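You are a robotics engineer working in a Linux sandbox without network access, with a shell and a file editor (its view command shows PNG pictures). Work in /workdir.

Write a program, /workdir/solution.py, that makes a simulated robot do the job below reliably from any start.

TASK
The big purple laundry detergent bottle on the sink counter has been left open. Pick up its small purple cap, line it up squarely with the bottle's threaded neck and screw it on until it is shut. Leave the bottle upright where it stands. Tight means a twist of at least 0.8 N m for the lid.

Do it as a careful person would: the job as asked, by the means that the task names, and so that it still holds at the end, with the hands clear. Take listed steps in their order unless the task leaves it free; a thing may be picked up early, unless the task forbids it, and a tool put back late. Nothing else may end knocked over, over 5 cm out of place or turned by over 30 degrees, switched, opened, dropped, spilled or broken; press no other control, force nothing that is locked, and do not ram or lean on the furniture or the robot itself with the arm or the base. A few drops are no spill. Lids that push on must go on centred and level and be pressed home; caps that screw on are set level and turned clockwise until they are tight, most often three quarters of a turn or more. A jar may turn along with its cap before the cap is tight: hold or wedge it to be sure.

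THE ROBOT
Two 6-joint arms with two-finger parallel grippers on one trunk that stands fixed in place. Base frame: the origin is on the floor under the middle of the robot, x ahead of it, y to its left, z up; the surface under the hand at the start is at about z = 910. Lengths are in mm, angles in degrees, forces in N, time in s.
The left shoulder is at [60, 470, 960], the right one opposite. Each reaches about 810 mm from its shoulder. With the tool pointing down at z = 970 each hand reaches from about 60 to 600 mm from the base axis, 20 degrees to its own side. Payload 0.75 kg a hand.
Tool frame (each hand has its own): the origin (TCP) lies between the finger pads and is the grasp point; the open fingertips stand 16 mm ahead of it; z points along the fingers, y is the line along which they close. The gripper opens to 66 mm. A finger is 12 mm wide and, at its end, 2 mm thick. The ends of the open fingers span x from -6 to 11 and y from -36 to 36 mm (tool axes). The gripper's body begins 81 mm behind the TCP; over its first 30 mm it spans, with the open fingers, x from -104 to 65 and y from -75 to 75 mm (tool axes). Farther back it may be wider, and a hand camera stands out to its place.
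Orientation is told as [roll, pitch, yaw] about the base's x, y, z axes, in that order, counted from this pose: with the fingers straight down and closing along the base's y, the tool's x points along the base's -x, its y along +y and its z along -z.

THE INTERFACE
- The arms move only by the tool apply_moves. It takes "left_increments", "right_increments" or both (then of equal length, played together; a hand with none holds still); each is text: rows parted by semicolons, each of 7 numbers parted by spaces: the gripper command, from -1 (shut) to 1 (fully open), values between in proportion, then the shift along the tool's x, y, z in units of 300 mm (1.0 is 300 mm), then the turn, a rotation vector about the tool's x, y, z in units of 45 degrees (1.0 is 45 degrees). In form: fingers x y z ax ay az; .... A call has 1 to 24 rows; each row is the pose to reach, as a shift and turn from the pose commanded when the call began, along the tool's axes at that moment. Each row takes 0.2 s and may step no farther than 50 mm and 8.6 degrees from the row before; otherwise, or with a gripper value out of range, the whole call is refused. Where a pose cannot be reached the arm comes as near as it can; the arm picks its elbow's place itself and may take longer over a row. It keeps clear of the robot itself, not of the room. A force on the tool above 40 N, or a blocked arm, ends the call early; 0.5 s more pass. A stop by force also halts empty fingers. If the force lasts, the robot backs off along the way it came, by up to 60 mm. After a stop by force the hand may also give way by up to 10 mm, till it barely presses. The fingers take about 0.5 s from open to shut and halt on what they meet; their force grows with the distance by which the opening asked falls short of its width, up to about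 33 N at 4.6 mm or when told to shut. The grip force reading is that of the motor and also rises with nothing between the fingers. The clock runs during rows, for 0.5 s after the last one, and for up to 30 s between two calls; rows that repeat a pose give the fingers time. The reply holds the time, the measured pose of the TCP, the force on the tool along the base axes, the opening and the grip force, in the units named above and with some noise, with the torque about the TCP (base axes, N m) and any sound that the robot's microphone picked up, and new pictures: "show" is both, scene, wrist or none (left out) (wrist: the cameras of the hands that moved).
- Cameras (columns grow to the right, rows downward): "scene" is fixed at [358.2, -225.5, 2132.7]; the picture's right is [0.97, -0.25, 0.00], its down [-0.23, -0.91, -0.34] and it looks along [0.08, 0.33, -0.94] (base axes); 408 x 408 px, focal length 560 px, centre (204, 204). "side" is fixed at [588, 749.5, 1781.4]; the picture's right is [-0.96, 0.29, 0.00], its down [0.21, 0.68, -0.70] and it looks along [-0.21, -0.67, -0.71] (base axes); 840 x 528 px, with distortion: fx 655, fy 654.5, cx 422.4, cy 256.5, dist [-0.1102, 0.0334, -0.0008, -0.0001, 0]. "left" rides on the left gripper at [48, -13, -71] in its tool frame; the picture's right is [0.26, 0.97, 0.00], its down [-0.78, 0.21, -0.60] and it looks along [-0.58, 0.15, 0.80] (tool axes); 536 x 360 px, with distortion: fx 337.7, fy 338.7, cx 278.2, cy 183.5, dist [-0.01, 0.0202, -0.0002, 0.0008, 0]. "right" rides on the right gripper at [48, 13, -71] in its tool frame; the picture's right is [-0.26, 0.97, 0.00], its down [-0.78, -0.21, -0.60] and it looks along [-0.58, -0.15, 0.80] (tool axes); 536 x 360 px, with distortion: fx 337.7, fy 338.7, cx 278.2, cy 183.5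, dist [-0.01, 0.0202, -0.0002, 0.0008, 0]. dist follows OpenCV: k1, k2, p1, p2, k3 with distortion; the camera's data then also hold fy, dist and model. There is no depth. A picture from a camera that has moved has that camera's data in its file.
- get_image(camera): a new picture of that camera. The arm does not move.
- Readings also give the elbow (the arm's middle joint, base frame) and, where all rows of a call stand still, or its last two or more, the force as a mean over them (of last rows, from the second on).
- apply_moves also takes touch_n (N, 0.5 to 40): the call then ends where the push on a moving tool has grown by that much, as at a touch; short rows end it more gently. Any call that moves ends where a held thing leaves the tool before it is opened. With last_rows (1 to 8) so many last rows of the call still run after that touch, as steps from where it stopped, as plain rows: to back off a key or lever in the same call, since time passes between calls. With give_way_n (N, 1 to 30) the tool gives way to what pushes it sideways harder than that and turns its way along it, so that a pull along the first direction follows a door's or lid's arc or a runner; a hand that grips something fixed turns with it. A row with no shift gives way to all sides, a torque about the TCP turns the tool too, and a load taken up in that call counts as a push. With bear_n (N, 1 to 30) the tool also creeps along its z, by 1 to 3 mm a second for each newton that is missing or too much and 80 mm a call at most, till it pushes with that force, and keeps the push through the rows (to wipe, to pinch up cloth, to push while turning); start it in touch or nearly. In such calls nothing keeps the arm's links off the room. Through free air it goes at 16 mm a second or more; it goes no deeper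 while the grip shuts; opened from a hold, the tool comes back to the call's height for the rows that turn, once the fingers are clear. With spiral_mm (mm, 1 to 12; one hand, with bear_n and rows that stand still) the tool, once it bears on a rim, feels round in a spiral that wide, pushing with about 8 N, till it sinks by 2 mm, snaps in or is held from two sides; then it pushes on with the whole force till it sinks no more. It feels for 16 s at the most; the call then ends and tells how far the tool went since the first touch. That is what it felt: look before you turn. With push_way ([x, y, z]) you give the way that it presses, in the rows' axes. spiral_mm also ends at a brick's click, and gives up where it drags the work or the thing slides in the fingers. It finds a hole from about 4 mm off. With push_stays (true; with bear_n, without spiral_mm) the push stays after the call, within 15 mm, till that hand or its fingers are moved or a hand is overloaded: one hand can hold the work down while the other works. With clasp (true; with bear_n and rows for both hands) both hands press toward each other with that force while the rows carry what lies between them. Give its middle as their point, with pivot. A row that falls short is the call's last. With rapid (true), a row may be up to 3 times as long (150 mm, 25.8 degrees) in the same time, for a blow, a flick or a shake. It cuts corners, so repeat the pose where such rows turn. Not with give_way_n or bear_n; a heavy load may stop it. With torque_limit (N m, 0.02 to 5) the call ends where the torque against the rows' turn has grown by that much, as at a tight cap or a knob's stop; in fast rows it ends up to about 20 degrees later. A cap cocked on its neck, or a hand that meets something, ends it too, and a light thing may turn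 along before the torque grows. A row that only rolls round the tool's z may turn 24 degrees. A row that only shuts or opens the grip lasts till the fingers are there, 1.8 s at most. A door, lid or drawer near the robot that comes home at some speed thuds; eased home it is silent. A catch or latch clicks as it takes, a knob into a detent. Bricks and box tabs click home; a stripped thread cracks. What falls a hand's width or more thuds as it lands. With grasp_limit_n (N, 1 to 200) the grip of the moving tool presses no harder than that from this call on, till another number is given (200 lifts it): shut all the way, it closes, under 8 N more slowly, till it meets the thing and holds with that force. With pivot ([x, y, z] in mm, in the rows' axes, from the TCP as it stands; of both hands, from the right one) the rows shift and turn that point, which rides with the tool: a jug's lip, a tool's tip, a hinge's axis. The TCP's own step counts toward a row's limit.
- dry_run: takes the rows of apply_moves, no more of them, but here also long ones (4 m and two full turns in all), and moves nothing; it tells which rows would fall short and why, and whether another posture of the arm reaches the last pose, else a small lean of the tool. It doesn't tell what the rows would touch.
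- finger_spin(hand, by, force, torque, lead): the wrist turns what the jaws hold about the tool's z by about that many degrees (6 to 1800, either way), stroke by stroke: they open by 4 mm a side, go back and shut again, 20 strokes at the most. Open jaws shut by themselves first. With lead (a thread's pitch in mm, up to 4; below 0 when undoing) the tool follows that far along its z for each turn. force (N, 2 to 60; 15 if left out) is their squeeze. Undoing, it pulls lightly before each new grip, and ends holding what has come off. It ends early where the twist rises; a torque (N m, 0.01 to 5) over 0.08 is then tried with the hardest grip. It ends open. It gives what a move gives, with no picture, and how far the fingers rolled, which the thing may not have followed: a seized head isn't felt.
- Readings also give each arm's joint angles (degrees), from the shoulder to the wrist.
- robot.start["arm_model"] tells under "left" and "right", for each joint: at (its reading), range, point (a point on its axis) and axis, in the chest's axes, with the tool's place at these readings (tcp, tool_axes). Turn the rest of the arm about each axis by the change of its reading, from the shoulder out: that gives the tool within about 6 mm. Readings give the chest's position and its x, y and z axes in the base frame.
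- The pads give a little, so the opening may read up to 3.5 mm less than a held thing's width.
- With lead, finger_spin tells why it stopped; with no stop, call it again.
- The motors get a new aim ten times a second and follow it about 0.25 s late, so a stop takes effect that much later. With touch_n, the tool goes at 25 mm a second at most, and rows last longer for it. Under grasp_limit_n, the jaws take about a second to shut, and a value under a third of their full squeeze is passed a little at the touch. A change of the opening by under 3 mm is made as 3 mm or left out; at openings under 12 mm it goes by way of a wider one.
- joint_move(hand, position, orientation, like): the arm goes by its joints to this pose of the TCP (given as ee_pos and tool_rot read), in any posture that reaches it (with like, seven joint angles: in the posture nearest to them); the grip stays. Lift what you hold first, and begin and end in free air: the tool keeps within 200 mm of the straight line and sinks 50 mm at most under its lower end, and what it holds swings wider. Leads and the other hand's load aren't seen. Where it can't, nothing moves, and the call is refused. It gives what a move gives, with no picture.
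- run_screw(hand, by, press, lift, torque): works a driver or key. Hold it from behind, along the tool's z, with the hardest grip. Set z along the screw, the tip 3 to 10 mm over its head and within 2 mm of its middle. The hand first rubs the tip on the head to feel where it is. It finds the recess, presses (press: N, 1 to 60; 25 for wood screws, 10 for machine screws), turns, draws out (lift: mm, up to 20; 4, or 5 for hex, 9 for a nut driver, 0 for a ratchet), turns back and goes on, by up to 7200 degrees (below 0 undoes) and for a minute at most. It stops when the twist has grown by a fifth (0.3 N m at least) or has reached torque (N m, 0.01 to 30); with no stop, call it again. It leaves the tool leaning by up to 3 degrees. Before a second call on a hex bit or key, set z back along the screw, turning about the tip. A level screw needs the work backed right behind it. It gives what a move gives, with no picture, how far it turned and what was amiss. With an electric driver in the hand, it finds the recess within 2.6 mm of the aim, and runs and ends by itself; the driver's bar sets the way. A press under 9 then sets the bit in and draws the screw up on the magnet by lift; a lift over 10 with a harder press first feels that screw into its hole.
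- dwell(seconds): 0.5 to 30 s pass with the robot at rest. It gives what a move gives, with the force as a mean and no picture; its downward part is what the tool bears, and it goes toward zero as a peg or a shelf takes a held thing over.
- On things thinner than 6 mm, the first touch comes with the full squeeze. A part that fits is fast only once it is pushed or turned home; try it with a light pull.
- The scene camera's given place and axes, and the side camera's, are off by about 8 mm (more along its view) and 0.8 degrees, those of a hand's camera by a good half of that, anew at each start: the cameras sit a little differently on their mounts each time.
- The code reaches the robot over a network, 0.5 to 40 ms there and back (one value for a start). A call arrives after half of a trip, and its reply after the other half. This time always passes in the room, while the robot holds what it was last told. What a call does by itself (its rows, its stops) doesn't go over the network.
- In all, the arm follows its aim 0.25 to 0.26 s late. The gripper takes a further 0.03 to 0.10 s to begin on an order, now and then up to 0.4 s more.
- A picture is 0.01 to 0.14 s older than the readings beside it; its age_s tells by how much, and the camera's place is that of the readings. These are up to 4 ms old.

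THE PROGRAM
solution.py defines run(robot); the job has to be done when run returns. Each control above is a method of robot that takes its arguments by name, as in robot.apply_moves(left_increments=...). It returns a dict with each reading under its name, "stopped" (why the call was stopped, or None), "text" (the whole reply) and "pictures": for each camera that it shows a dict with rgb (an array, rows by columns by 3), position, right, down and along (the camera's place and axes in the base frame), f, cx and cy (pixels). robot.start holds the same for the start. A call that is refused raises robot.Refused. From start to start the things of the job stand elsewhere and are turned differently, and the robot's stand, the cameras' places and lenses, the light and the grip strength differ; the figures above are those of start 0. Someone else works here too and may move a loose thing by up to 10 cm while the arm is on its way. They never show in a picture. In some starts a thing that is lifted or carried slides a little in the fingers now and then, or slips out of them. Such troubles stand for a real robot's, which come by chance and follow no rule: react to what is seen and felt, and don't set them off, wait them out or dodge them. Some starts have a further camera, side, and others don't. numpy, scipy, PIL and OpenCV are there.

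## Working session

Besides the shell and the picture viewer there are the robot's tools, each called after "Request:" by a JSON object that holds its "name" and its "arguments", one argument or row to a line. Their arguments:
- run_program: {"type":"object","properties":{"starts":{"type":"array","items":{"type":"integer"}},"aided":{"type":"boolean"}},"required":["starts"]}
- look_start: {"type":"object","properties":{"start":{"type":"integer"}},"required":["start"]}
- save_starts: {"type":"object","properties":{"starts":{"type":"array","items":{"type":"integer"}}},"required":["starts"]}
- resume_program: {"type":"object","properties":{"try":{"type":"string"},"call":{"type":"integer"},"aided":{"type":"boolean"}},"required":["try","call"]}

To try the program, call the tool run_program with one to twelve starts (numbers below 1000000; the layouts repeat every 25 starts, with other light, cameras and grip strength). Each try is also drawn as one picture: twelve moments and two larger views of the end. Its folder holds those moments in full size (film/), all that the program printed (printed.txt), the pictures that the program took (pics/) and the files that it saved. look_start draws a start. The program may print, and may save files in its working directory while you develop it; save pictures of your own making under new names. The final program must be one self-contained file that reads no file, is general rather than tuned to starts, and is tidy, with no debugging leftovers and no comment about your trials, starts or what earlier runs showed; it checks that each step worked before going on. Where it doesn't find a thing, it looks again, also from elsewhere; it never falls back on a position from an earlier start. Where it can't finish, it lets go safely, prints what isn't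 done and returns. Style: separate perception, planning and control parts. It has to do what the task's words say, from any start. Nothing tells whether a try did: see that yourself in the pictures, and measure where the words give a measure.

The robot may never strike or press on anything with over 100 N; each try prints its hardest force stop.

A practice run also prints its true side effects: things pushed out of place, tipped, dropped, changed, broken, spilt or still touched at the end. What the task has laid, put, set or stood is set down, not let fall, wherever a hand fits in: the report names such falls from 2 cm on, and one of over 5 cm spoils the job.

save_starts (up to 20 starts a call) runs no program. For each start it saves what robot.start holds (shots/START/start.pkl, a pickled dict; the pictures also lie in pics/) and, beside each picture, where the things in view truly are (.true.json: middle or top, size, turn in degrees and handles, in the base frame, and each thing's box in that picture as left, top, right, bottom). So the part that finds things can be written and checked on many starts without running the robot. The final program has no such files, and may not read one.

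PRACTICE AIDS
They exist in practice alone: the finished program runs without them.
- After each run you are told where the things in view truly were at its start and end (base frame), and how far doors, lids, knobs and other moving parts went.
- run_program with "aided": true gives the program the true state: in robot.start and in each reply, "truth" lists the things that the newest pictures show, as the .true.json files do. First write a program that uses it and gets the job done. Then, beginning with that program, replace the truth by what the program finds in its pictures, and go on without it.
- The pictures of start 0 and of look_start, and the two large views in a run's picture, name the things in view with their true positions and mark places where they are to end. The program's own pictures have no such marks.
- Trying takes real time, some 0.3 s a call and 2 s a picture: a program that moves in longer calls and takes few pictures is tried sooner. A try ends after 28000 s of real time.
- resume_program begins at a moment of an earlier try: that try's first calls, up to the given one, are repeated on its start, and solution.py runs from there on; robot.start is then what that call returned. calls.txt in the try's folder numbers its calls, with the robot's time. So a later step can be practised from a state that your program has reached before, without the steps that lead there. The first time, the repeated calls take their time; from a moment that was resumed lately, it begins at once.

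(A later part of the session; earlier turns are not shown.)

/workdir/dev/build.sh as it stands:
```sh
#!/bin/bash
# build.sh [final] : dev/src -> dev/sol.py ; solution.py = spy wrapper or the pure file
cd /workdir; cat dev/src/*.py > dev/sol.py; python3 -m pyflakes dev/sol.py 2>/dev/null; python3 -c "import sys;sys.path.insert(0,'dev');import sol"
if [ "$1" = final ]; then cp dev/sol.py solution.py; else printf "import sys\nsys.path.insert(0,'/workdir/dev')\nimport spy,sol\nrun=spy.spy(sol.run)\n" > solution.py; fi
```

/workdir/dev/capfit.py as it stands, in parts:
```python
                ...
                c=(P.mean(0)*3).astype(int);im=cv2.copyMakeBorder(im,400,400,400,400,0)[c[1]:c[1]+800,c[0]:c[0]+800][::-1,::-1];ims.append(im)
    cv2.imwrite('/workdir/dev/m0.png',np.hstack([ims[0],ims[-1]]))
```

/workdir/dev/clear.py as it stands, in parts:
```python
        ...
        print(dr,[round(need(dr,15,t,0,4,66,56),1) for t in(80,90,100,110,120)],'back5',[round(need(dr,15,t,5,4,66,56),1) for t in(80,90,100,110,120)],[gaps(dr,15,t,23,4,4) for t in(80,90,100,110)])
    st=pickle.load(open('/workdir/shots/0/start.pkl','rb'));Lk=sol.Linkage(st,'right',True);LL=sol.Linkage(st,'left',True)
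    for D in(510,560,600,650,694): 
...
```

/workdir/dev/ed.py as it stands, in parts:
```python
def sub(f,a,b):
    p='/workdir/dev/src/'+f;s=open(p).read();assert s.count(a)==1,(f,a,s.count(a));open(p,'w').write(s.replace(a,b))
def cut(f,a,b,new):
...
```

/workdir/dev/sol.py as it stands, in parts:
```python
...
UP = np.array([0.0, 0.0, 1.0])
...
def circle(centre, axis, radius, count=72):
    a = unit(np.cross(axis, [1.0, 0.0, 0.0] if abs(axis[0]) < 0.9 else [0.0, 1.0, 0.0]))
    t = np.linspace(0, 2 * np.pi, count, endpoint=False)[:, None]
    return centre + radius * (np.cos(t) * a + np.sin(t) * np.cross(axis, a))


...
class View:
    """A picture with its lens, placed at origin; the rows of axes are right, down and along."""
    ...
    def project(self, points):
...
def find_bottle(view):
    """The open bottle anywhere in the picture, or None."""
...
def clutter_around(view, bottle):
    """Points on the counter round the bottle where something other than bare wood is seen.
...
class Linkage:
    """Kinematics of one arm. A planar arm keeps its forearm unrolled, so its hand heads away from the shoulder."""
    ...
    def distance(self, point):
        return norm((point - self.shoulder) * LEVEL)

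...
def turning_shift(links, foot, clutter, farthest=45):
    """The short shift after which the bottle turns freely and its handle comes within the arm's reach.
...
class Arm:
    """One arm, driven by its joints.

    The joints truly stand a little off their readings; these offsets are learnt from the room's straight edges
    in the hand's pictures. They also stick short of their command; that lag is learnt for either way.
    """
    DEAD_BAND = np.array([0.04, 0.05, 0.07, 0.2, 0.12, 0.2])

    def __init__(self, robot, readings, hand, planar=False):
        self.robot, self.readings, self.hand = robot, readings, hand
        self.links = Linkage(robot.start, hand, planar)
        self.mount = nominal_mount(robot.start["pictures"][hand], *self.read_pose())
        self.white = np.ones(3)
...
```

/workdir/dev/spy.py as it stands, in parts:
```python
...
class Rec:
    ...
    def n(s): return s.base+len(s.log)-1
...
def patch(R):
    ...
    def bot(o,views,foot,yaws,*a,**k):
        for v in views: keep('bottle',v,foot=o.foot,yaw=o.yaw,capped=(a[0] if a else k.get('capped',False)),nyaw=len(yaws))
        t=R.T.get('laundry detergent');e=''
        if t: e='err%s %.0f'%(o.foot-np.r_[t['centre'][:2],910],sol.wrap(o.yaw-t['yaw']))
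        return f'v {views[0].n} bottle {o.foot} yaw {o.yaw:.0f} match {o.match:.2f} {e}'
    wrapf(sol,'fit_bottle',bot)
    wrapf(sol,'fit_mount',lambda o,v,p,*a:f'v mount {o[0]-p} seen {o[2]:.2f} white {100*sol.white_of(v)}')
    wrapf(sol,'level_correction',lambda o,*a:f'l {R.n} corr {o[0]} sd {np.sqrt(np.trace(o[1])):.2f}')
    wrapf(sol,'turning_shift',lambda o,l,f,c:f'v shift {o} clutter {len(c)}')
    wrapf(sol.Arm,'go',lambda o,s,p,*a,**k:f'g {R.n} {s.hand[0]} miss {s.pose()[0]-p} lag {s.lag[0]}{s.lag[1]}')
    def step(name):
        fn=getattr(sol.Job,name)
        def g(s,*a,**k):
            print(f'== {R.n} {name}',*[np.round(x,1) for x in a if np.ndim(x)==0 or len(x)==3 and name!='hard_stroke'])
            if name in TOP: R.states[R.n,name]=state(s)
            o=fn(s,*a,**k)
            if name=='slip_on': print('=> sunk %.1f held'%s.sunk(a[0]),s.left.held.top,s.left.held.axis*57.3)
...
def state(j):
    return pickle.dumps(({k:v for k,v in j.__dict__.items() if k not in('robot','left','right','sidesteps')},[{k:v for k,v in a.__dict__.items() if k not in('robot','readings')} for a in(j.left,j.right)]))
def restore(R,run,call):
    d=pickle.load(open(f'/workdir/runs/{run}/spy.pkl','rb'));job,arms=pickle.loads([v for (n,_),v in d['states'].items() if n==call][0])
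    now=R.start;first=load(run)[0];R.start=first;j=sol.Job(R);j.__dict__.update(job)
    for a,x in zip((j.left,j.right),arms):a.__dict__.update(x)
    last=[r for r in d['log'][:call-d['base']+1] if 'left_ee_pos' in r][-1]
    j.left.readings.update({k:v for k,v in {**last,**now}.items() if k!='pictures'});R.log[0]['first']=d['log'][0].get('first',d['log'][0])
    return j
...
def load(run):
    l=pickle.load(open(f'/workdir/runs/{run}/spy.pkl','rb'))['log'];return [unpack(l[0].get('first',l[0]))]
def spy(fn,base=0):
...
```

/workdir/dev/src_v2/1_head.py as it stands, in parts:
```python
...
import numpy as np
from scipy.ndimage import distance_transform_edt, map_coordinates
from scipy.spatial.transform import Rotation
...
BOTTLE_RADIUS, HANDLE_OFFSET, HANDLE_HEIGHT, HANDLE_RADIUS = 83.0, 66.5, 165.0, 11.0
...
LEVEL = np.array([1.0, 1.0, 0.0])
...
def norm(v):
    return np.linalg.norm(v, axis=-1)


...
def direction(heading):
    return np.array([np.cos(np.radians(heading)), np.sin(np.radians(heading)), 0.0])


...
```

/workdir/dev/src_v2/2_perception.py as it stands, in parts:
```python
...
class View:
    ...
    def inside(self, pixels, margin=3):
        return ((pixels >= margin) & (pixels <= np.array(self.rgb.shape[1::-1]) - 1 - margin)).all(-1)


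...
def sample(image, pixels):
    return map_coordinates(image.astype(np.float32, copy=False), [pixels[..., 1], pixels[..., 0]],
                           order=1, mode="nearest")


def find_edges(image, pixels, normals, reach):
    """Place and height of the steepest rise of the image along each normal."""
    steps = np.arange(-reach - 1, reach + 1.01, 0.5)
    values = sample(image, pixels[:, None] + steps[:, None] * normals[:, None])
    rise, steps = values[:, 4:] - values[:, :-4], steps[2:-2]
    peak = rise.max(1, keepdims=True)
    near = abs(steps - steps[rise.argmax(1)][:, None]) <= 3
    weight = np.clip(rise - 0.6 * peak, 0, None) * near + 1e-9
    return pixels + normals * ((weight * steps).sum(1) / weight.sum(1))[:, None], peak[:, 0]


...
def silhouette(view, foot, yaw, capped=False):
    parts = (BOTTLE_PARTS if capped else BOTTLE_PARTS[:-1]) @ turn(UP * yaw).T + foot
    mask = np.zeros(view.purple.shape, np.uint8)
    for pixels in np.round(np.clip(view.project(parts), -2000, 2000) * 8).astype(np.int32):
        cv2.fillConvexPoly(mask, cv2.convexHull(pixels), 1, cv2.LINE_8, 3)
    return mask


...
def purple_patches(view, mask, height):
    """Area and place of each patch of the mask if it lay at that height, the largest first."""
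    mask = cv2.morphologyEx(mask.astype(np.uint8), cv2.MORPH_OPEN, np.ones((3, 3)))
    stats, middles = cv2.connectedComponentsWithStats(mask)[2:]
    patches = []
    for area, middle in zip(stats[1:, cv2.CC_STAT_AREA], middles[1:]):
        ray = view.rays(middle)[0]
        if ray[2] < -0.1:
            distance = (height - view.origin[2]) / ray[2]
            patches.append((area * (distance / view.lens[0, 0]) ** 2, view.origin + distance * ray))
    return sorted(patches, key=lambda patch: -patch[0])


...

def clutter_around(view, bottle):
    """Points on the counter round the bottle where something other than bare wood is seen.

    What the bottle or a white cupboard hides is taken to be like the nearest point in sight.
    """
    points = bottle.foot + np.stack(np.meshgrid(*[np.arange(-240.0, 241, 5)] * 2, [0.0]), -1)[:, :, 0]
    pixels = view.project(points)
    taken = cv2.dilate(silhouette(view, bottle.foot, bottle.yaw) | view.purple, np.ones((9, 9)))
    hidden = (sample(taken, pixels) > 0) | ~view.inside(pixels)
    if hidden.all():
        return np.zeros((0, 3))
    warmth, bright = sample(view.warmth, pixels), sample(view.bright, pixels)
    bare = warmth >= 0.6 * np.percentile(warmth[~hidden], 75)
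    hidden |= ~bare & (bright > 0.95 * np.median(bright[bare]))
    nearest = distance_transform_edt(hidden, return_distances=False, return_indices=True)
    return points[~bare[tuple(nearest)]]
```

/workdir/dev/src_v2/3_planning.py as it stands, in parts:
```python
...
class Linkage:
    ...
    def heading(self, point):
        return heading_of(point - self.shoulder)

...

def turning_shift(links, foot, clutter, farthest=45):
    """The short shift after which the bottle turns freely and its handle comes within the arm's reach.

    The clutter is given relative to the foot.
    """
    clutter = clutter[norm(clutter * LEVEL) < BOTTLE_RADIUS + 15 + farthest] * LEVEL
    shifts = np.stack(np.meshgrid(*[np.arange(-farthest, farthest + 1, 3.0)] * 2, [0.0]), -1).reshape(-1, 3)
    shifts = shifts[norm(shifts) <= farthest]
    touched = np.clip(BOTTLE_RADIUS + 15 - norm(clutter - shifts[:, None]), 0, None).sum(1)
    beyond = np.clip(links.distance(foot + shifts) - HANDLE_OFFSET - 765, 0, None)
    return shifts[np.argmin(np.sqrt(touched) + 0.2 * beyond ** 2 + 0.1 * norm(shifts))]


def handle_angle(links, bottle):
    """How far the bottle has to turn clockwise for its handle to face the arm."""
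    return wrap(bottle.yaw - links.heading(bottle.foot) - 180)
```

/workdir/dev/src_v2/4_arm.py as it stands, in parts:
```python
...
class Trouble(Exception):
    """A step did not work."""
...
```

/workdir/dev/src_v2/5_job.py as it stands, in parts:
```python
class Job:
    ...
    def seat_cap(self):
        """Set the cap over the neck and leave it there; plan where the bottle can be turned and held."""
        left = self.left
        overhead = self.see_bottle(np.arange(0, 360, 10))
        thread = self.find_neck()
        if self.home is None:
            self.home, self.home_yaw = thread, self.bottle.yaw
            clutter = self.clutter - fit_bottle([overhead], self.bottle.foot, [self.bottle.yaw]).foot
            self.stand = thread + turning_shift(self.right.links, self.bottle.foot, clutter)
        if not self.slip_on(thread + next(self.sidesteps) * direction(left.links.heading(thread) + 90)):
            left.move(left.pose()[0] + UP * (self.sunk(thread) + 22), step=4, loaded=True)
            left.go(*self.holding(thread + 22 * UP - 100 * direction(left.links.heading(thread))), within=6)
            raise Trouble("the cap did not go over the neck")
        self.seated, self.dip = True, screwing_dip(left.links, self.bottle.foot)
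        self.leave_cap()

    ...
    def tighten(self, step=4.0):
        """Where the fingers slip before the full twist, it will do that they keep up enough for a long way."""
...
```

View /workdir/runs/028_start10/film.png

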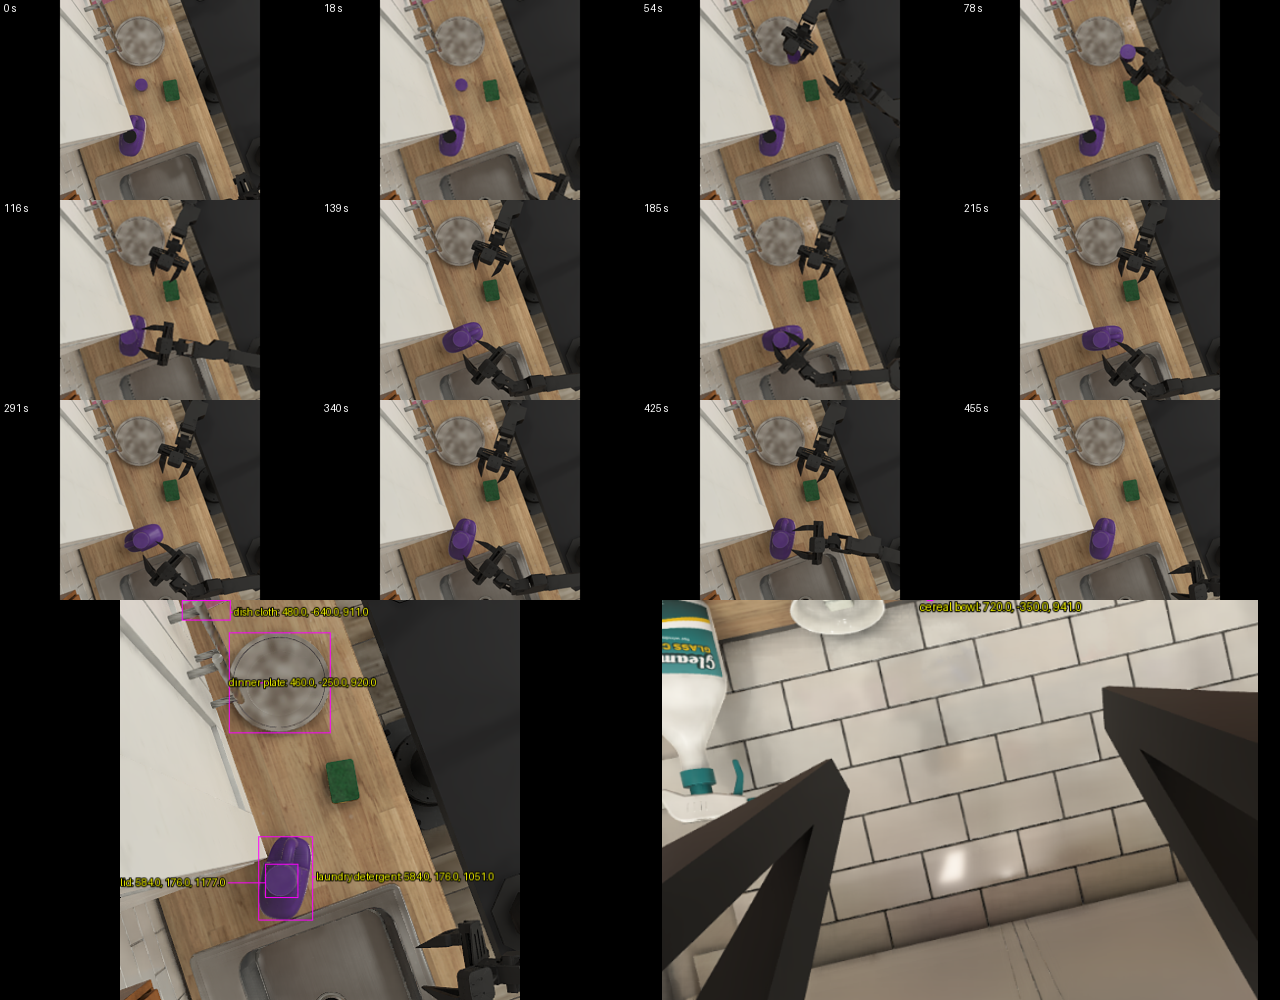

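```bash
cd /workdir; for s in 10 4 9 18; do echo "-- $s"; sed 's/  */ /g' runs/028_start$s/out.txt | awk '/^== .* put_back/{f=1} f' | grep -E '^(T|==|#.* l .*g5)' | cut -c1-125 | tail -8; done
```

```text
-- 10
T 265 lau [584, 176, 1051] y-119 t0 lid [584, 176, 1177] y-137 t0 rel -18
== 266 stroke -1.4
#271 t432 l n1 p[591.5, 178.0, 1172.5] ypr[-27.9 18.3 0.3] F[-10 6 0] T[-0.2, -0.01, -0.1] g54.2/33 q[29 11 80 -5 17 5] 
#272 t436 l n17 p[626.5, 153.0, 1174.1] ypr[-29.5 18.2 0.5] F[-20 12 -2] T[0.17, -0.05, 0.01] g54.2/33 q[29 20 67 1 21 -1] 
#273 t437 l n2 p[627.2, 153.7, 1173.8] ypr[-29.4 18.2 0.3] F[ 6 -3 1] T[-0.19, -0.24, -0.12] g54.2/32 q[29 20 67 1 21 -1] 
T 278 lau [584, 176, 1051] y-120 t0 lid [584, 176, 1177] y-138 t0 rel -18
== 279 withdraw
== end 283 real 756s
-- 4
== 268 stroke -4.0
#273 t435 l n1 p[641.0, 148.8, 1185.1] ypr[-27.5 13.1 -2.4] F[-18 11 -3] T[-0.26, -0.44, -0.16] g54.7/33 q[29 22 64 -4 16 7] 
#274 t440 l n18 p[664.4, 178.0, 1185.7] ypr[-31.9 13.4 -2.4] F[-22 3 -2] T[-0.46, -0.29, 0.22] g54.5/33 q[ 23 25 61 27 20 -26
#275 t441 l n5 p[669.1, 187.8, 1185.8] ypr[-31.9 13.3 -2.3] F[-21 2 -2] T[-0.39, -0.32, 0.26] g54.5/33 q[ 22 25 60 30 21 -29]
#276 t442 l n2 p[668.6, 187.4, 1186.0] ypr[-31.8 13.6 -2.3] F[-15 4 -5] T[-0.42, -0.56, 0.12] g54.5/33 q[ 22 25 60 29 21 -28]
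T 281 lau [667, 181, 1051] y128 t0 lid [667, 181, 1177] y-129 t0 rel 103
== 282 withdraw
== end 286 real 764s
-- 9
== 253 stroke 6.4
#259 t403 l n1 p[544.4, 76.1, 1184.3] ypr[-42.4 16.8 4.7] F[-13 8 1] T[-0.12, -0.38, 0.19] g54.9/33 q[ 38 15 74 8 18 -13] 
#260 t408 l n18 p[572.1, 95.6, 1185.9] ypr[-36.9 16.8 3.8] F[-14 4 1] T[0.18, 0.4, 0.02] g54.9/32 q[36 17 71 -2 20 -2] 
#261 t409 l n5 p[581.0, 102.0, 1185.5] ypr[-36.8 16.8 4.1] F[-18 8 1] T[-0.21, -0.19, 0.04] g54.9/33 q[35 18 70 1 20 -6] 
#262 t410 l n2 p[580.1, 100.4, 1185.3] ypr[-37.1 16.8 4.4] F[ 8 -7 6] T[0.43, 0.37, 0.07] g54.9/33 q[35 18 70 1 20 -6] 
T 267 lau [585, 113, 1051] y-6 t0 lid [585, 113, 1177] y-140 t0 rel -134
== 268 withdraw
== end 272 real 716s
-- 18
== 263 stroke 8.0
#268 t432 l n1 p[528.6, 239.4, 1177.1] ypr[-30.8 29.3 -3.3] F[-10 4 1] T[0.3, 0.44, -0.09] g55.4/33 q[ 23 -2 89 16 33 -14] 
#269 t436 l n17 p[538.5, 276.1, 1176.6] ypr[-22.3 29.5 -4.7] F[ 6 -6 -1] T[-0.59, -0.25, 0.08] g55.4/33 q[21 -3 91 7 32 -3] 
#270 t438 l n4 p[541.1, 280.5, 1176.9] ypr[-22.3 29.3 -4.5] F[-12 1 0] T[-0.14, 0.62, -0.01] g55.4/33 q[20 -3 91 8 32 -4] 
#271 t439 l n2 p[541.0, 279.9, 1176.7] ypr[-22.6 29.3 -4.3] F[2 0 0] T[-0.01, -0.12, 0.05] g55.4/33 q[20 -3 91 8 32 -5] 
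T 276 lau [534, 267, 1051] y-169 t0 lid [534, 267, 1177] y-129 t0 rel 40
== 277 withdraw
== end 281 real 735s
```

```bash
cd /workdir; grep -h "TXT" runs/028_*/out.txt | cut -d' ' -f3- | cut -c1-60 | sort | uniq -c | sort -rn | head -5; ls shots | wc -l; cat > dev/t9.py <<'E'
import sys,pickle,json,glob,numpy as np,cv2
sys.path.insert(0,'/workdir/dev');import sol
from sol import *
np.set_printoptions(precision=0,suppress=True,linewidth=200)
ims=[];out=[]
for s in sorted(map(int,__import__('os').listdir('/workdir/shots'))):
    st=pickle.load(open(f'/workdir/shots/{s}/start.pkl','rb'));v=View(st['pictures']['scene']);b=find_bottle(v)
    if b is None: print(s,'none');continue
    c=clutter_around(v,b);R=Linkage(st,'right',True);L=Linkage(st,'left',True)
    t=json.load(open(glob.glob(f'/workdir/shots/{s}/pics/*scene.true.json')[0]));t=t if isinstance(t,list) else t['things']
    g=lambda n:[x.get('middle',x.get('centre')) for x in t if n in x['name']][0]
    B=np.r_[g('deter')[:2],910];rim=g('plate')[1]+522-B[1]
    try: sh=turning_shift(R,B,c-b.foot)
    except TypeError: sh=turning_shift(R,L,B,c-b.foot)
    out.append(f'{s}: rim {rim:.0f} reach {R.distance(B)-66.5:.0f} {sh[:2]}')
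    im=v.rgb[:,:,::-1].copy()
    for p in np.round(v.project(c)).astype(int):
        if 0<=p[0]<408 and 0<=p[1]<408: im[p[1],p[0]]=(0,0,255)
    for q,col in((b.foot,(0,255,255)),(b.foot+sh,(0,255,0))): cv2.polylines(im,[np.round(v.project(circle(q,UP,83))).astype(np.int32)],True,col)
    m=np.round(v.project(b.foot)).astype(int);im=cv2.copyMakeBorder(im,80,80,80,80,0)[m[1]:m[1]+160,m[0]:m[0]+160].copy();cv2.putText(im,str(s),(2,14),0,.5,(255,255,0),1);ims.append(im)
print('; '.join(out))
while len(ims)%8: ims.append(ims[0]*0)
cv2.imwrite('/workdir/dev/m0.png',np.vstack([np.hstack(ims[i:i+8]) for i in range(0,len(ims),8)]))
E
python3 dev/t9.py
```

```text
40
0: rim 80 reach 752 [-15. -42.]; 1: rim 146 reach 682 [0. 0.]; 2: rim 78 reach 643 [ 15. -42.]; 3: rim 100 reach 782 [-12. -12.]; 4: rim 141 reach 824 [-27. -36.]; 5: rim 61 reach 664 [-27. -36.]; 6: rim 75 reach 778 [  0. -45.]; 7: rim 152 reach 787 [-15. -15.]; 8: rim 93 reach 695 [-45.   0.]; 9: rim 155 reach 722 [0. 0.]; 10: rim 122 reach 769 [-36.  27.]; 11: rim 72 reach 557 [  0. -45.]; 12: rim 179 reach 705 [9. 0.]; 13: rim 63 reach 782 [-15. -42.]; 14: rim 153 reach 733 [0. 0.]; 15: rim 104 reach 658 [-18. -21.]; 16: rim 62 reach 780 [  0. -45.]; 17: rim 64 reach 824 [-27. -36.]; 18: rim 49 reach 815 [-15. -42.]; 19: rim 47 reach 806 [-15. -42.]; 20: rim 70 reach 657 [  0. -45.]; 21: rim 105 reach 800 [-18. -30.]; 22: rim 68 reach 757 [-36. -27.]; 23: rim 89 reach 734 [-15. -42.]; 24: rim 133 reach 825 [-27. -36.]; 25: rim 80 reach 752 [ 15. -42.]; 26: rim 146 reach 682 [0. 0.]; 27: rim 78 reach 643 [-27. -36.]; 28: rim 100 reach 781 [-12. -24.]; 29: rim 141 reach 824 [-27. -36.]; 30: rim 61 reach 664 [-27. -36.]; 31: rim 75 reach 778 [  0. -45.]; 32: rim 152 reach 787 [-15. -15.]; 33: rim 93 reach 695 [-36.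 -27.]; 34: rim 155 reach 721 [-33.   0.]; 35: rim 122 reach 769 [-3. -3.]; 36: rim 72 reach 557 [-15. -42.]; 37: rim 179 reach 705 [3. 3.]; 38: rim 63 reach 781 [  0. -45.]; 39: rim 153 reach 733 [0. 0.]
```

View /workdir/dev/m0.png

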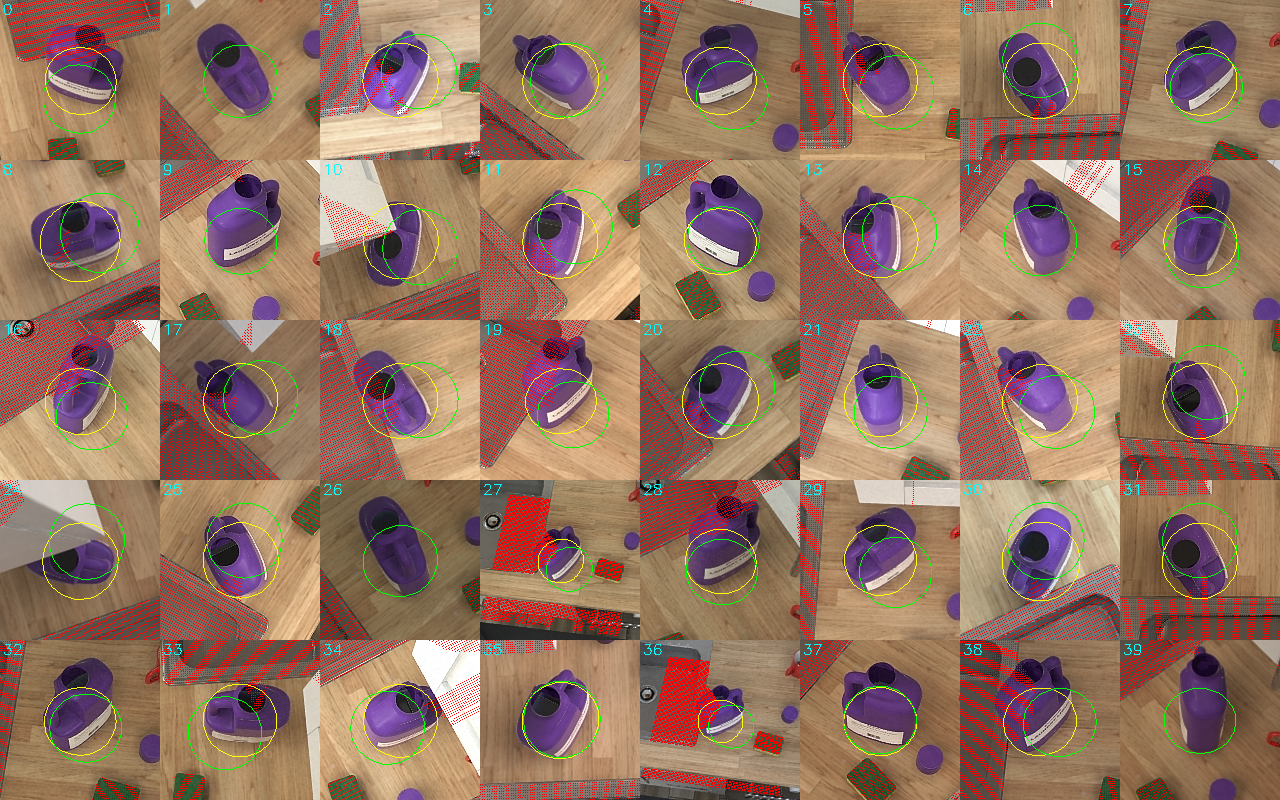

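```bash
cd /workdir; python3 - <<'E'
import sys;sys.path.insert(0,'dev');from ed import *
cut('2_perception.py','def clutter_around',None,'''def opened(mask, size):
    return cv2.morphologyEx(mask.astype(np.uint8), cv2.MORPH_OPEN, np.ones((size, size)))


def clutter_around(view, bottle):
    """Points on the counter round the bottle where something other than bare wood lies.

    Such things are taken to be convex where the bottle or a white wall cupboard hides them.
    """
    points = bottle.foot + np.stack(np.meshgrid(*[np.arange(-240.0, 241, 5)] * 2, [0.0]), -1)[:, :, 0]
    pixels = view.project(points)
    taken = cv2.dilate(silhouette(view, bottle.foot, bottle.yaw) | view.purple, np.ones((9, 9)))
    hidden = (sample(taken, pixels) > 0) | ~view.inside(pixels)
    if hidden.all():
        return np.zeros((0, 3))
    warmth, bright = sample(view.warmth, pixels), sample(view.bright, pixels)
    bare = warmth >= 0.6 * np.percentile(warmth[~hidden], 75)
    white = ~bare & (bright > 0.95 * np.median(bright[bare]))
    hidden |= cv2.dilate(opened(white, 7), np.ones((7, 7))) > 0
    clutter = opened(~bare & ~hidden, 3)
    for contour in cv2.findContours(clutter, cv2.RETR_EXTERNAL, cv2.CHAIN_APPROX_SIMPLE)[0]:
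        clutter |= cv2.fillConvexPoly(np.zeros_like(clutter), cv2.convexHull(contour), 1) & hidden
    return points[clutter > 0]


''')
sub('2_perception.py','''    mask = cv2.morphologyEx(mask.astype(np.uint8), cv2.MORPH_OPEN, np.ones((3, 3)))
    stats, middles = cv2.connectedComponentsWithStats(mask)[2:]''','''    stats, middles = cv2.connectedComponentsWithStats(opened(mask, 3))[2:]''')
s=open('dev/src/2_perception.py').read()
blk='''def opened(mask, size):
    return cv2.morphologyEx(mask.astype(np.uint8), cv2.MORPH_OPEN, np.ones((size, size)))


'''
s=s.replace(blk,'').replace('def find_edges',blk+'def find_edges');open('dev/src/2_perception.py','w').write(s)
sub('1_head.py','distance_transform_edt, ','')
cut('3_planning.py','def turning_shift','def handle_angle','''def turning_shift(holder, turner, foot, clutter, farthest=45):
    """The short shift after which the bottle turns freely and its handle comes within the holding arm's reach.

    The clutter is given relative to the foot. A shift along the turning hand's fingers tends to tip the bottle.
    """
    clear = BOTTLE_RADIUS + 10
    clutter = clutter[norm(clutter * LEVEL) < clear + farthest] * LEVEL
    shifts = np.stack(np.meshgrid(*[np.arange(-farthest, farthest + 1, 3.0)] * 2, [0.0]), -1).reshape(-1, 3)
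    shifts = shifts[norm(shifts) <= farthest]
    touched = np.clip(clear - norm(clutter - shifts[:, None]), 0, None).sum(1)
    beyond = np.clip(holder.distance(foot + shifts) - HANDLE_OFFSET - 760, 0, None)
    lengthwise = abs(shifts @ direction(turner.heading(foot)))
    return shifts[np.argmin(np.sqrt(touched) + 0.2 * beyond ** 2 + 0.1 * norm(shifts) + 0.05 * lengthwise)]


''')
sub('5_job.py','turning_shift(self.right.links, self.bottle.foot, clutter)','turning_shift(self.right.links, left.links, self.bottle.foot, clutter)')
E
sed -i "s/lambda o,l,f,c:f'v shift/lambda o,l,l2,f,c:f'v shift/" dev/spy.py; bash dev/build.sh; python3 dev/t9.py
```

```text
0: rim 80 reach 752 [ -6. -15.]; 1: rim 146 reach 682 [0. 0.]; 2: rim 78 reach 643 [-3. -9.]; 3: rim 100 reach 782 [-12. -18.]; 4: rim 141 reach 824 [-27. -36.]; 5: rim 61 reach 664 [-12. -30.]; 6: rim 75 reach 778 [ -9. -18.]; 7: rim 152 reach 787 [-12. -24.]; 8: rim 93 reach 695 [0. 0.]; 9: rim 155 reach 722 [0. 0.]; 10: rim 122 reach 769 [-6. -6.]; 11: rim 72 reach 557 [ -6. -18.]; 12: rim 179 reach 705 [3. 3.]; 13: rim 63 reach 782 [-12. -24.]; 14: rim 153 reach 733 [0. 0.]; 15: rim 104 reach 658 [0. 0.]; 16: rim 62 reach 780 [-15. -42.]; 17: rim 64 reach 824 [-27. -36.]; 18: rim 49 reach 815 [-21. -39.]; 19: rim 47 reach 806 [-15. -42.]; 20: rim 70 reach 657 [ -6. -18.]; 21: rim 105 reach 800 [-18. -36.]; 22: rim 68 reach 757 [ -9. -18.]; 23: rim 89 reach 734 [0. 0.]; 24: rim 133 reach 825 [-27. -36.]; 25: rim 80 reach 752 [ -6. -15.]; 26: rim 146 reach 682 [0. 0.]; 27: rim 78 reach 643 [ 0. -3.]; 28: rim 100 reach 781 [-12. -18.]; 29: rim 141 reach 824 [-27. -36.]; 30: rim 61 reach 664 [ -9. -24.]; 31: rim 75 reach 778 [ -9. -15.]; 32: rim 152 reach 787 [-12. -24.]; 33: rim 93 reach 695 [ 0. -3.]; 34: rim 155 reach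 721 [0. 0.]; 35: rim 122 reach 769 [-6. -6.]; 36: rim 72 reach 557 [ -6. -18.]; 37: rim 179 reach 705 [0. 0.]; 38: rim 63 reach 781 [-12. -24.]; 39: rim 153 reach 733 [0. 0.]
```

View /workdir/dev/m0.png

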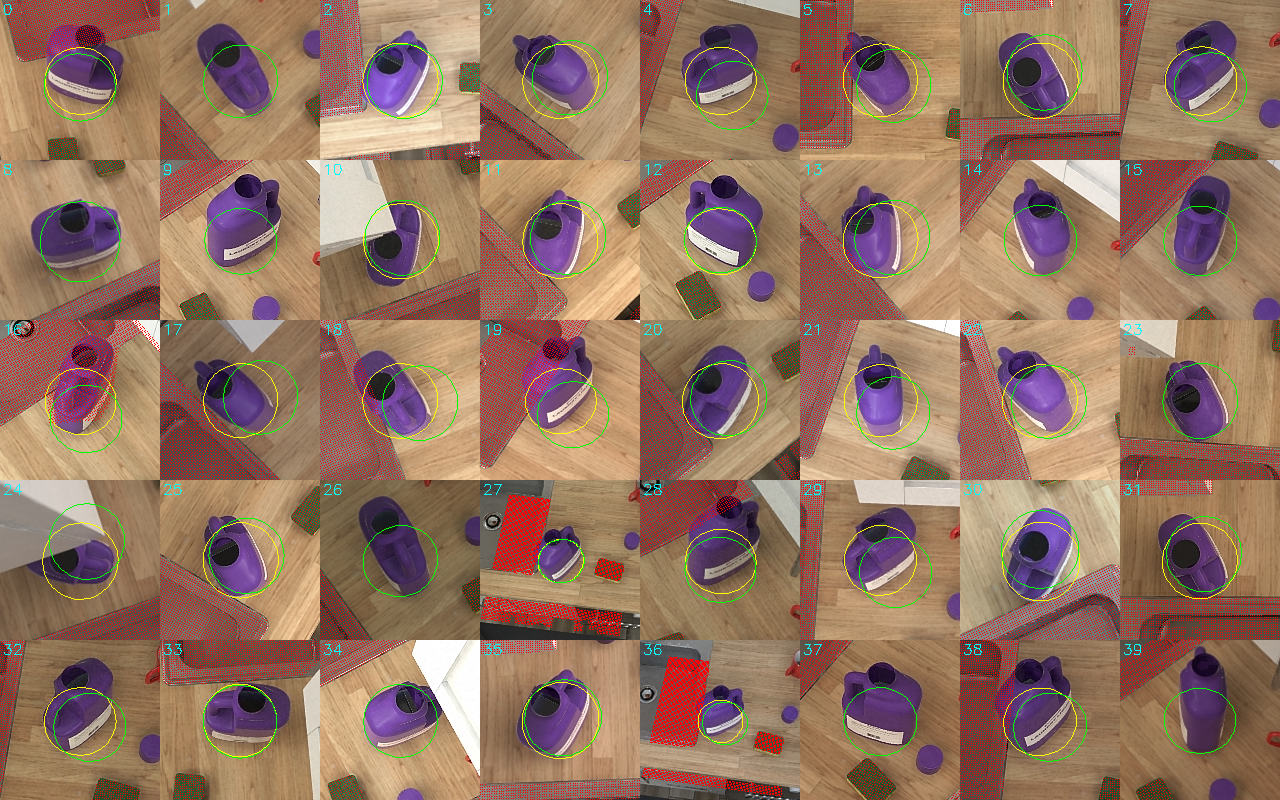

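```bash
cd /workdir; sed -i 's/clear = BOTTLE_RADIUS + 10/clear = BOTTLE_RADIUS + 13/' dev/src/3_planning.py; cat > dev/tight.py <<'E'
import sys,re,glob,numpy as np
w=lambda a:(a+180)%360-180
for dn in sorted(glob.glob(f'/workdir/runs/{sys.argv[1]}_start*'),key=lambda s:int(s.split('start')[-1])):
    t=open(dn+'/out.txt').read();num=lambda s:[float(x) for x in re.findall(r'-?\d+\.?\d*',s)]
    T=lambda s:[(num(a),float(b),float(c),float(d)) for a,b,c,d in re.findall(r'^T \d+ lau (\[.*?\]) y(\S+) t(\S+) .*rel (\S+)',s,re.M)]
    try:
        a,b=t.index(' tighten'),t.index(' put_back');pre,mid,post=T(t[:a]),T(t[a:b]),T(t[b:])
        th=num(re.findall(r'slip_on (\[.*\])',t)[-1]);se=[num(x)[2]-th[2] for x in re.findall(r'seated (\[.*?\])',t)]
        first=T(t)[0];last=(pre+mid+post)[-1];sh=re.findall(r'v shift (\[.*?\])',t)[0]
        print(dn.split('_')[-1],'rel snug',[int(w(x[3]-last[3])) for x in pre[-3:]+mid+post[:1]],'drift after %.0f'%w(last[3]-post[0][3]),'top-thread %.0f %.0f..%.0f'%(se[0],min(se),max(se)),'shift',num(sh)[:2],'end off',[int(x) for x in np.subtract(last[0],first[0])[:2]],int(w(last[1]-first[1])),'maxtilt',max(x[2] for x in T(t)),'strokes',t.count('== ')and len(re.findall(r'== \d+ stroke',t)),'gap',re.findall(r'g(\d+\.\d)/\d+ q.*\n== \d+ tighten',t))
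    except Exception as e: print(dn,repr(e))
E
python3 dev/tight.py 028
```

```text
start2 rel snug [52, 17, 17, 16, 0] drift after 0 top-thread 5 3..6 shift [15.0, -42.0] end off [-1, -1] -1 maxtilt 0.0 strokes 10 gap ['22.9']
start4 rel snug [15, 15, 15, 14, 0] drift after 0 top-thread 6 3..6 shift [-27.0, -36.0] end off [0, 0] 0 maxtilt 0.0 strokes 11 gap ['22.3']
start9 rel snug [33, 16, 15, 15, -1] drift after 1 top-thread 6 2..6 shift [-36.0, -27.0] end off [-1, -4] -1 maxtilt 0.0 strokes 9 gap ['23.5']
start10 rel snug [16, 15, 15, 15, 0] drift after 0 top-thread 6 0..6 shift [-36.0, 27.0] end off [-36, 26] -2 maxtilt 0.0 strokes 11 gap ['21.8']
start11 rel snug [-99, -115, -134, -133, 179, 132, 85, 37, 1] drift after -1 top-thread 6 4..7 shift [0.0, -45.0] end off [-4, -2] -1 maxtilt 0.0 strokes 4 gap ['22.4']
start13 rel snug [102, 76, 54, 10, 0] drift after 0 top-thread 6 3..6 shift [15.0, -42.0] end off [-3, -3] -5 maxtilt 0.0 strokes 11 gap ['22.5']
start17 rel snug [40, 16, 17, 16, 2, -1] drift after 1 top-thread 6 4..7 shift [-27.0, -36.0] end off [-3, -8] -1 maxtilt 3.0 strokes 11 gap ['22.2']
start18 rel snug [14, 13, 13, 13, 0] drift after 0 top-thread 6 3..6 shift [-15.0, -42.0] end off [-1, -6] 0 maxtilt 0.0 strokes 11 gap ['24.2']
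start20 rel snug [12, 12, 11, 11, 0] drift after 0 top-thread 5 1..5 shift [0.0, -45.0] end off [-2, -7] 0 maxtilt 1.0 strokes 10 gap ['21.8']
start21 rel snug [25, 13, 12, 13, -1] drift after 1 top-thread 6 2..6 shift [-21.0, -21.0] end off [-2, -5] -3 maxtilt 0.0 strokes 10 gap ['21.2']
```

```bash
cd /workdir; bash dev/build.sh; grep -E "^== .* tighten" runs/028_start{20,21}/out.txt; cat > solution.py <<'E'
import sys
sys.path.insert(0,'/workdir/dev')
import spy,sol,re
RUN='028_start20';CALL=int(re.search(r'== (\d+) tighten',open(f'/workdir/runs/{RUN}/out.txt').read()).group(1))
def f(R):
    j=spy.restore(R,RUN,CALL);j.TIGHT=2.6;j.ENOUGH=1.9
    tw=j.twist
    def twist(*a,**k):
        o=tw(*a,**k);R.get_image(camera='scene');return o
    j.twist=twist
    hs=j.hard_stroke;n=[0]
    def hard(*a):
        n[0]+=1
        if n[0]>2: raise sol.Trouble('stop')
        return hs(*a)
    j.hard_stroke=hard
    j.tighten()
run=spy.spy(f,CALL)
E
```

```text
runs/028_start20/out.txt:== 196 tighten
runs/028_start21/out.txt:== 166 tighten
```

Request:
{"name": "resume_program", "arguments": {
  "try": "028_start20",
  "call": 196,
  "aided": true
}}

```text
start 20: the program ran to its end; ended at 324 s after 0 calls; force stops 0; side effects: detergent was pushed out of place; detergent is still touched; picture: runs/029_start20/film.png
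truly, at the start (base frame, mm): laundry detergent middle [430.0, 152.0, 1052.0], turned 111.0 degrees; dinner plate middle [460.0, -300.0, 920.0], turned 90.0 degrees; dish cloth middle [480.0, -690.0, 911.0], its own corners [[659.0, -817.0, 911.0], [610.0, -521.0, 911.0], [309.0, -565.0, 911.0], [361.0, -864.0, 911.0]], 100% lying open; tap spout middle [739.0, 495.0, 1182.0], turned to 0.0 degrees (shut 0.0, open 60.0)
truly, at the end (base frame, mm): laundry detergent middle [432.0, 107.0, 1051.0], turned -115.0 degrees; lid middle [432.0, 107.0, 1177.0], turned 8.0 degrees; sponge middle [400.0, -30.0, 926.0]; dishwasher power button middle [289.0, -100.0, 771.0], slid to -0.0 (shut 0.0, open 2.0); mug middle [708.0, -116.0, 958.0], turned 130.0 degrees; dishwasher program dial middle [280.0, -160.0, 777.0], turned to 0.0 degrees (shut 0.0, open 240.0); dinner plate middle [460.0, -300.0, 920.0], turned 90.0 degrees
truly, parts that move: tap spout turns from 0 (shut) to 60 (open) degrees: 0 at the start, 0 to 0 on the way, 0 at the end; dishwasher program dial turns from 0 (shut) to 240 (open) degrees: 0 at the start, 0 to 0 on the way, 0 at the end; dishwasher power button slides from 0 (shut) to 2 (open) mm: -0 at the start, -0 to -0 on the way, -0 at the end
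EXC AttributeError("Can't get local object 'f.<locals>.twist'") at 196
```

```bash
cd /workdir; sed -i "s/if k not in('robot','left','right','sidesteps')}/if k not in('robot','left','right','sidesteps') and not callable(v)}/" dev/spy.py
```

```text
(no output)
```

Request:
{"name": "resume_program", "arguments": {
  "try": "028_start20",
  "call": 196,
  "aided": true
}}

```text
start 20: the program ran to its end; ended at 426 s after 98 calls; force stops 0; side effects: detergent was pushed out of place; detergent is still touched; picture: runs/030_start20/film.png
truly, at the start (base frame, mm): laundry detergent middle [430.0, 152.0, 1052.0], turned 111.0 degrees; dinner plate middle [460.0, -300.0, 920.0], turned 90.0 degrees; dish cloth middle [480.0, -690.0, 911.0], its own corners [[659.0, -817.0, 911.0], [610.0, -521.0, 911.0], [309.0, -565.0, 911.0], [361.0, -864.0, 911.0]], 100% lying open; tap spout middle [739.0, 495.0, 1182.0], turned to 0.0 degrees (shut 0.0, open 60.0)
truly, at the end (base frame, mm): laundry detergent middle [445.0, 95.0, 1054.0], turned -133.0 degrees; lid middle [442.0, 102.0, 1179.0], turned -34.0 degrees; sponge middle [399.0, -32.0, 926.0]; mug middle [708.0, -116.0, 958.0], turned 130.0 degrees; dinner plate middle [460.0, -300.0, 920.0], turned 90.0 degrees
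truly, parts that move: tap spout turns from 0 (shut) to 60 (open) degrees: 0 at the start, 0 to 0 on the way, 0 at the end
EXC Trouble('stop') at 294
```

```bash
cd /workdir; grep -E '^(T|=>|!|#.* l .*g5)' runs/030_start20/out.txt | sed 's/  */ /g' | sed -E 's/^#([0-9]+) .*ypr\[ ?([-0-9.]+) .* T\[.*, ([-0-9.]+)\] (g[0-9.\/]+).*/#\1 h\2 Tz \3 \4/; s/^T [0-9]+ lau \[([^]]*)\] (y[-0-9]+ t[0-9.]+) .*(rel.*)/   \1 \2 \3/' | paste -sd' ' | sed 's/#/\n#/g' | cut -c1-260
```

```text
   433, 108, 1051 y-114 t0 rel 122 
#214 h-31.1 Tz -0.33 g54.8/33 
#216 h-35.3 Tz 0.56 g54.8/33    432, 109, 1052 y-116 t0 rel 120 
#219 h-38.9 Tz 0.76 g54.8/33    432, 109, 1052 y-117 t0 rel 117 
#222 h-42.9 Tz 0.83 g54.6/33    433, 108, 1052 y-117 t0 rel 113 
#225 h-46.2 Tz 1.11 g54.6/33    432, 109, 1052 y-117 t0 rel 110 
#228 h-50.1 Tz 1.3 g54.1/31    433, 108, 1052 y-117 t0 rel 109 
#231 h-53.5 Tz 1.54 g54.1/32    434, 108, 1052 y-117 t0 rel 106 
#234 h-57.4 Tz 1.35 g54.3/32    435, 107, 1052 y-118 t1 rel 103 
#236 h-60.9 Tz 1.8 g54.4/32    435, 107, 1052 y-118 t1 rel 101 
#238 h-64.8 Tz 1.95 g54.4/32    435, 107, 1052 y-118 t1 rel 98 
#240 h-68.4 Tz 2.18 g54.4/32    436, 106, 1052 y-121 t1 rel 98 
#243 h-72.3 Tz 2.23 g54.6/32    438, 104, 1053 y-124 t2 rel 98 
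#246 h-76.5 Tz 2.15 g54.0/31    437, 104, 1053 y-124 t2 rel 98 
#248 h-76.3 Tz 0.25 g54.0/31 
#250 h-76.3 Tz 0.17 g54.0/31 => 253 hard_stroke [0.0, 0.42, 0.64, 0.76, 1.02, 1.25, 1.42, 1.18, 1.51, 1.62, 1.82, 1.86, 1.78]    440, 102, 1053 y-124 t1 rel 98 
#258 h-31.4 Tz 0.27 g55.4/32 
#260 h-35.3 Tz 1.02 g55.4/32    439, 102, 1052 y-128 t1 rel 98 
#263 h-38.8 Tz 1.08 g55.0/31    439, 101, 1052 y-130 t1 rel 98 
#266 h-42.4 Tz 1.19 g54.3/29    439, 101, 1053 y-130 t1 rel 98 
#269 h-46. Tz 1.25 g53.9/27    439, 101, 1053 y-129 t3 rel 98 
#272 h-49.7 Tz 1.59 g53.9/28    440, 101, 1053 y-129 t3 rel 98 
#275 h-53.5 Tz 1.56 g53.9/28    441, 100, 1053 y-129 t4 rel 98 
#277 h-57.5 Tz 1.74 g53.7/28    441, 100, 1054 y-129 t4 rel 98 
#279 h-61.2 Tz 2.09 g52.9/32    440, 100, 1054 y-129 t4 rel 98 
#281 h-65. Tz 2.2 g52.9/32    441, 99, 1054 y-130 t5 rel 98 
#283 h-68.9 Tz 2.12 g53.4/33    441, 98, 1054 y-131 t5 rel 98 
#285 h-72.9 Tz 1.81 g53.7/33    442, 97, 1054 y-132 t5 rel 98 
#287 h-77. Tz 2.04 g54.0/33    443, 97, 1054 y-132 t5 rel 98 
#289 h-76.6 Tz 0.28 g54.0/33 
#291 h-76.7 Tz 0.12 g54.0/33 => 294 hard_stroke [0.0, 0.88, 0.96, 1.12, 1.16, 1.54, 1.44, 1.57, 1.8, 1.87, 1.76, 1.44, 1.67] Traceback (most recent call last):
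```

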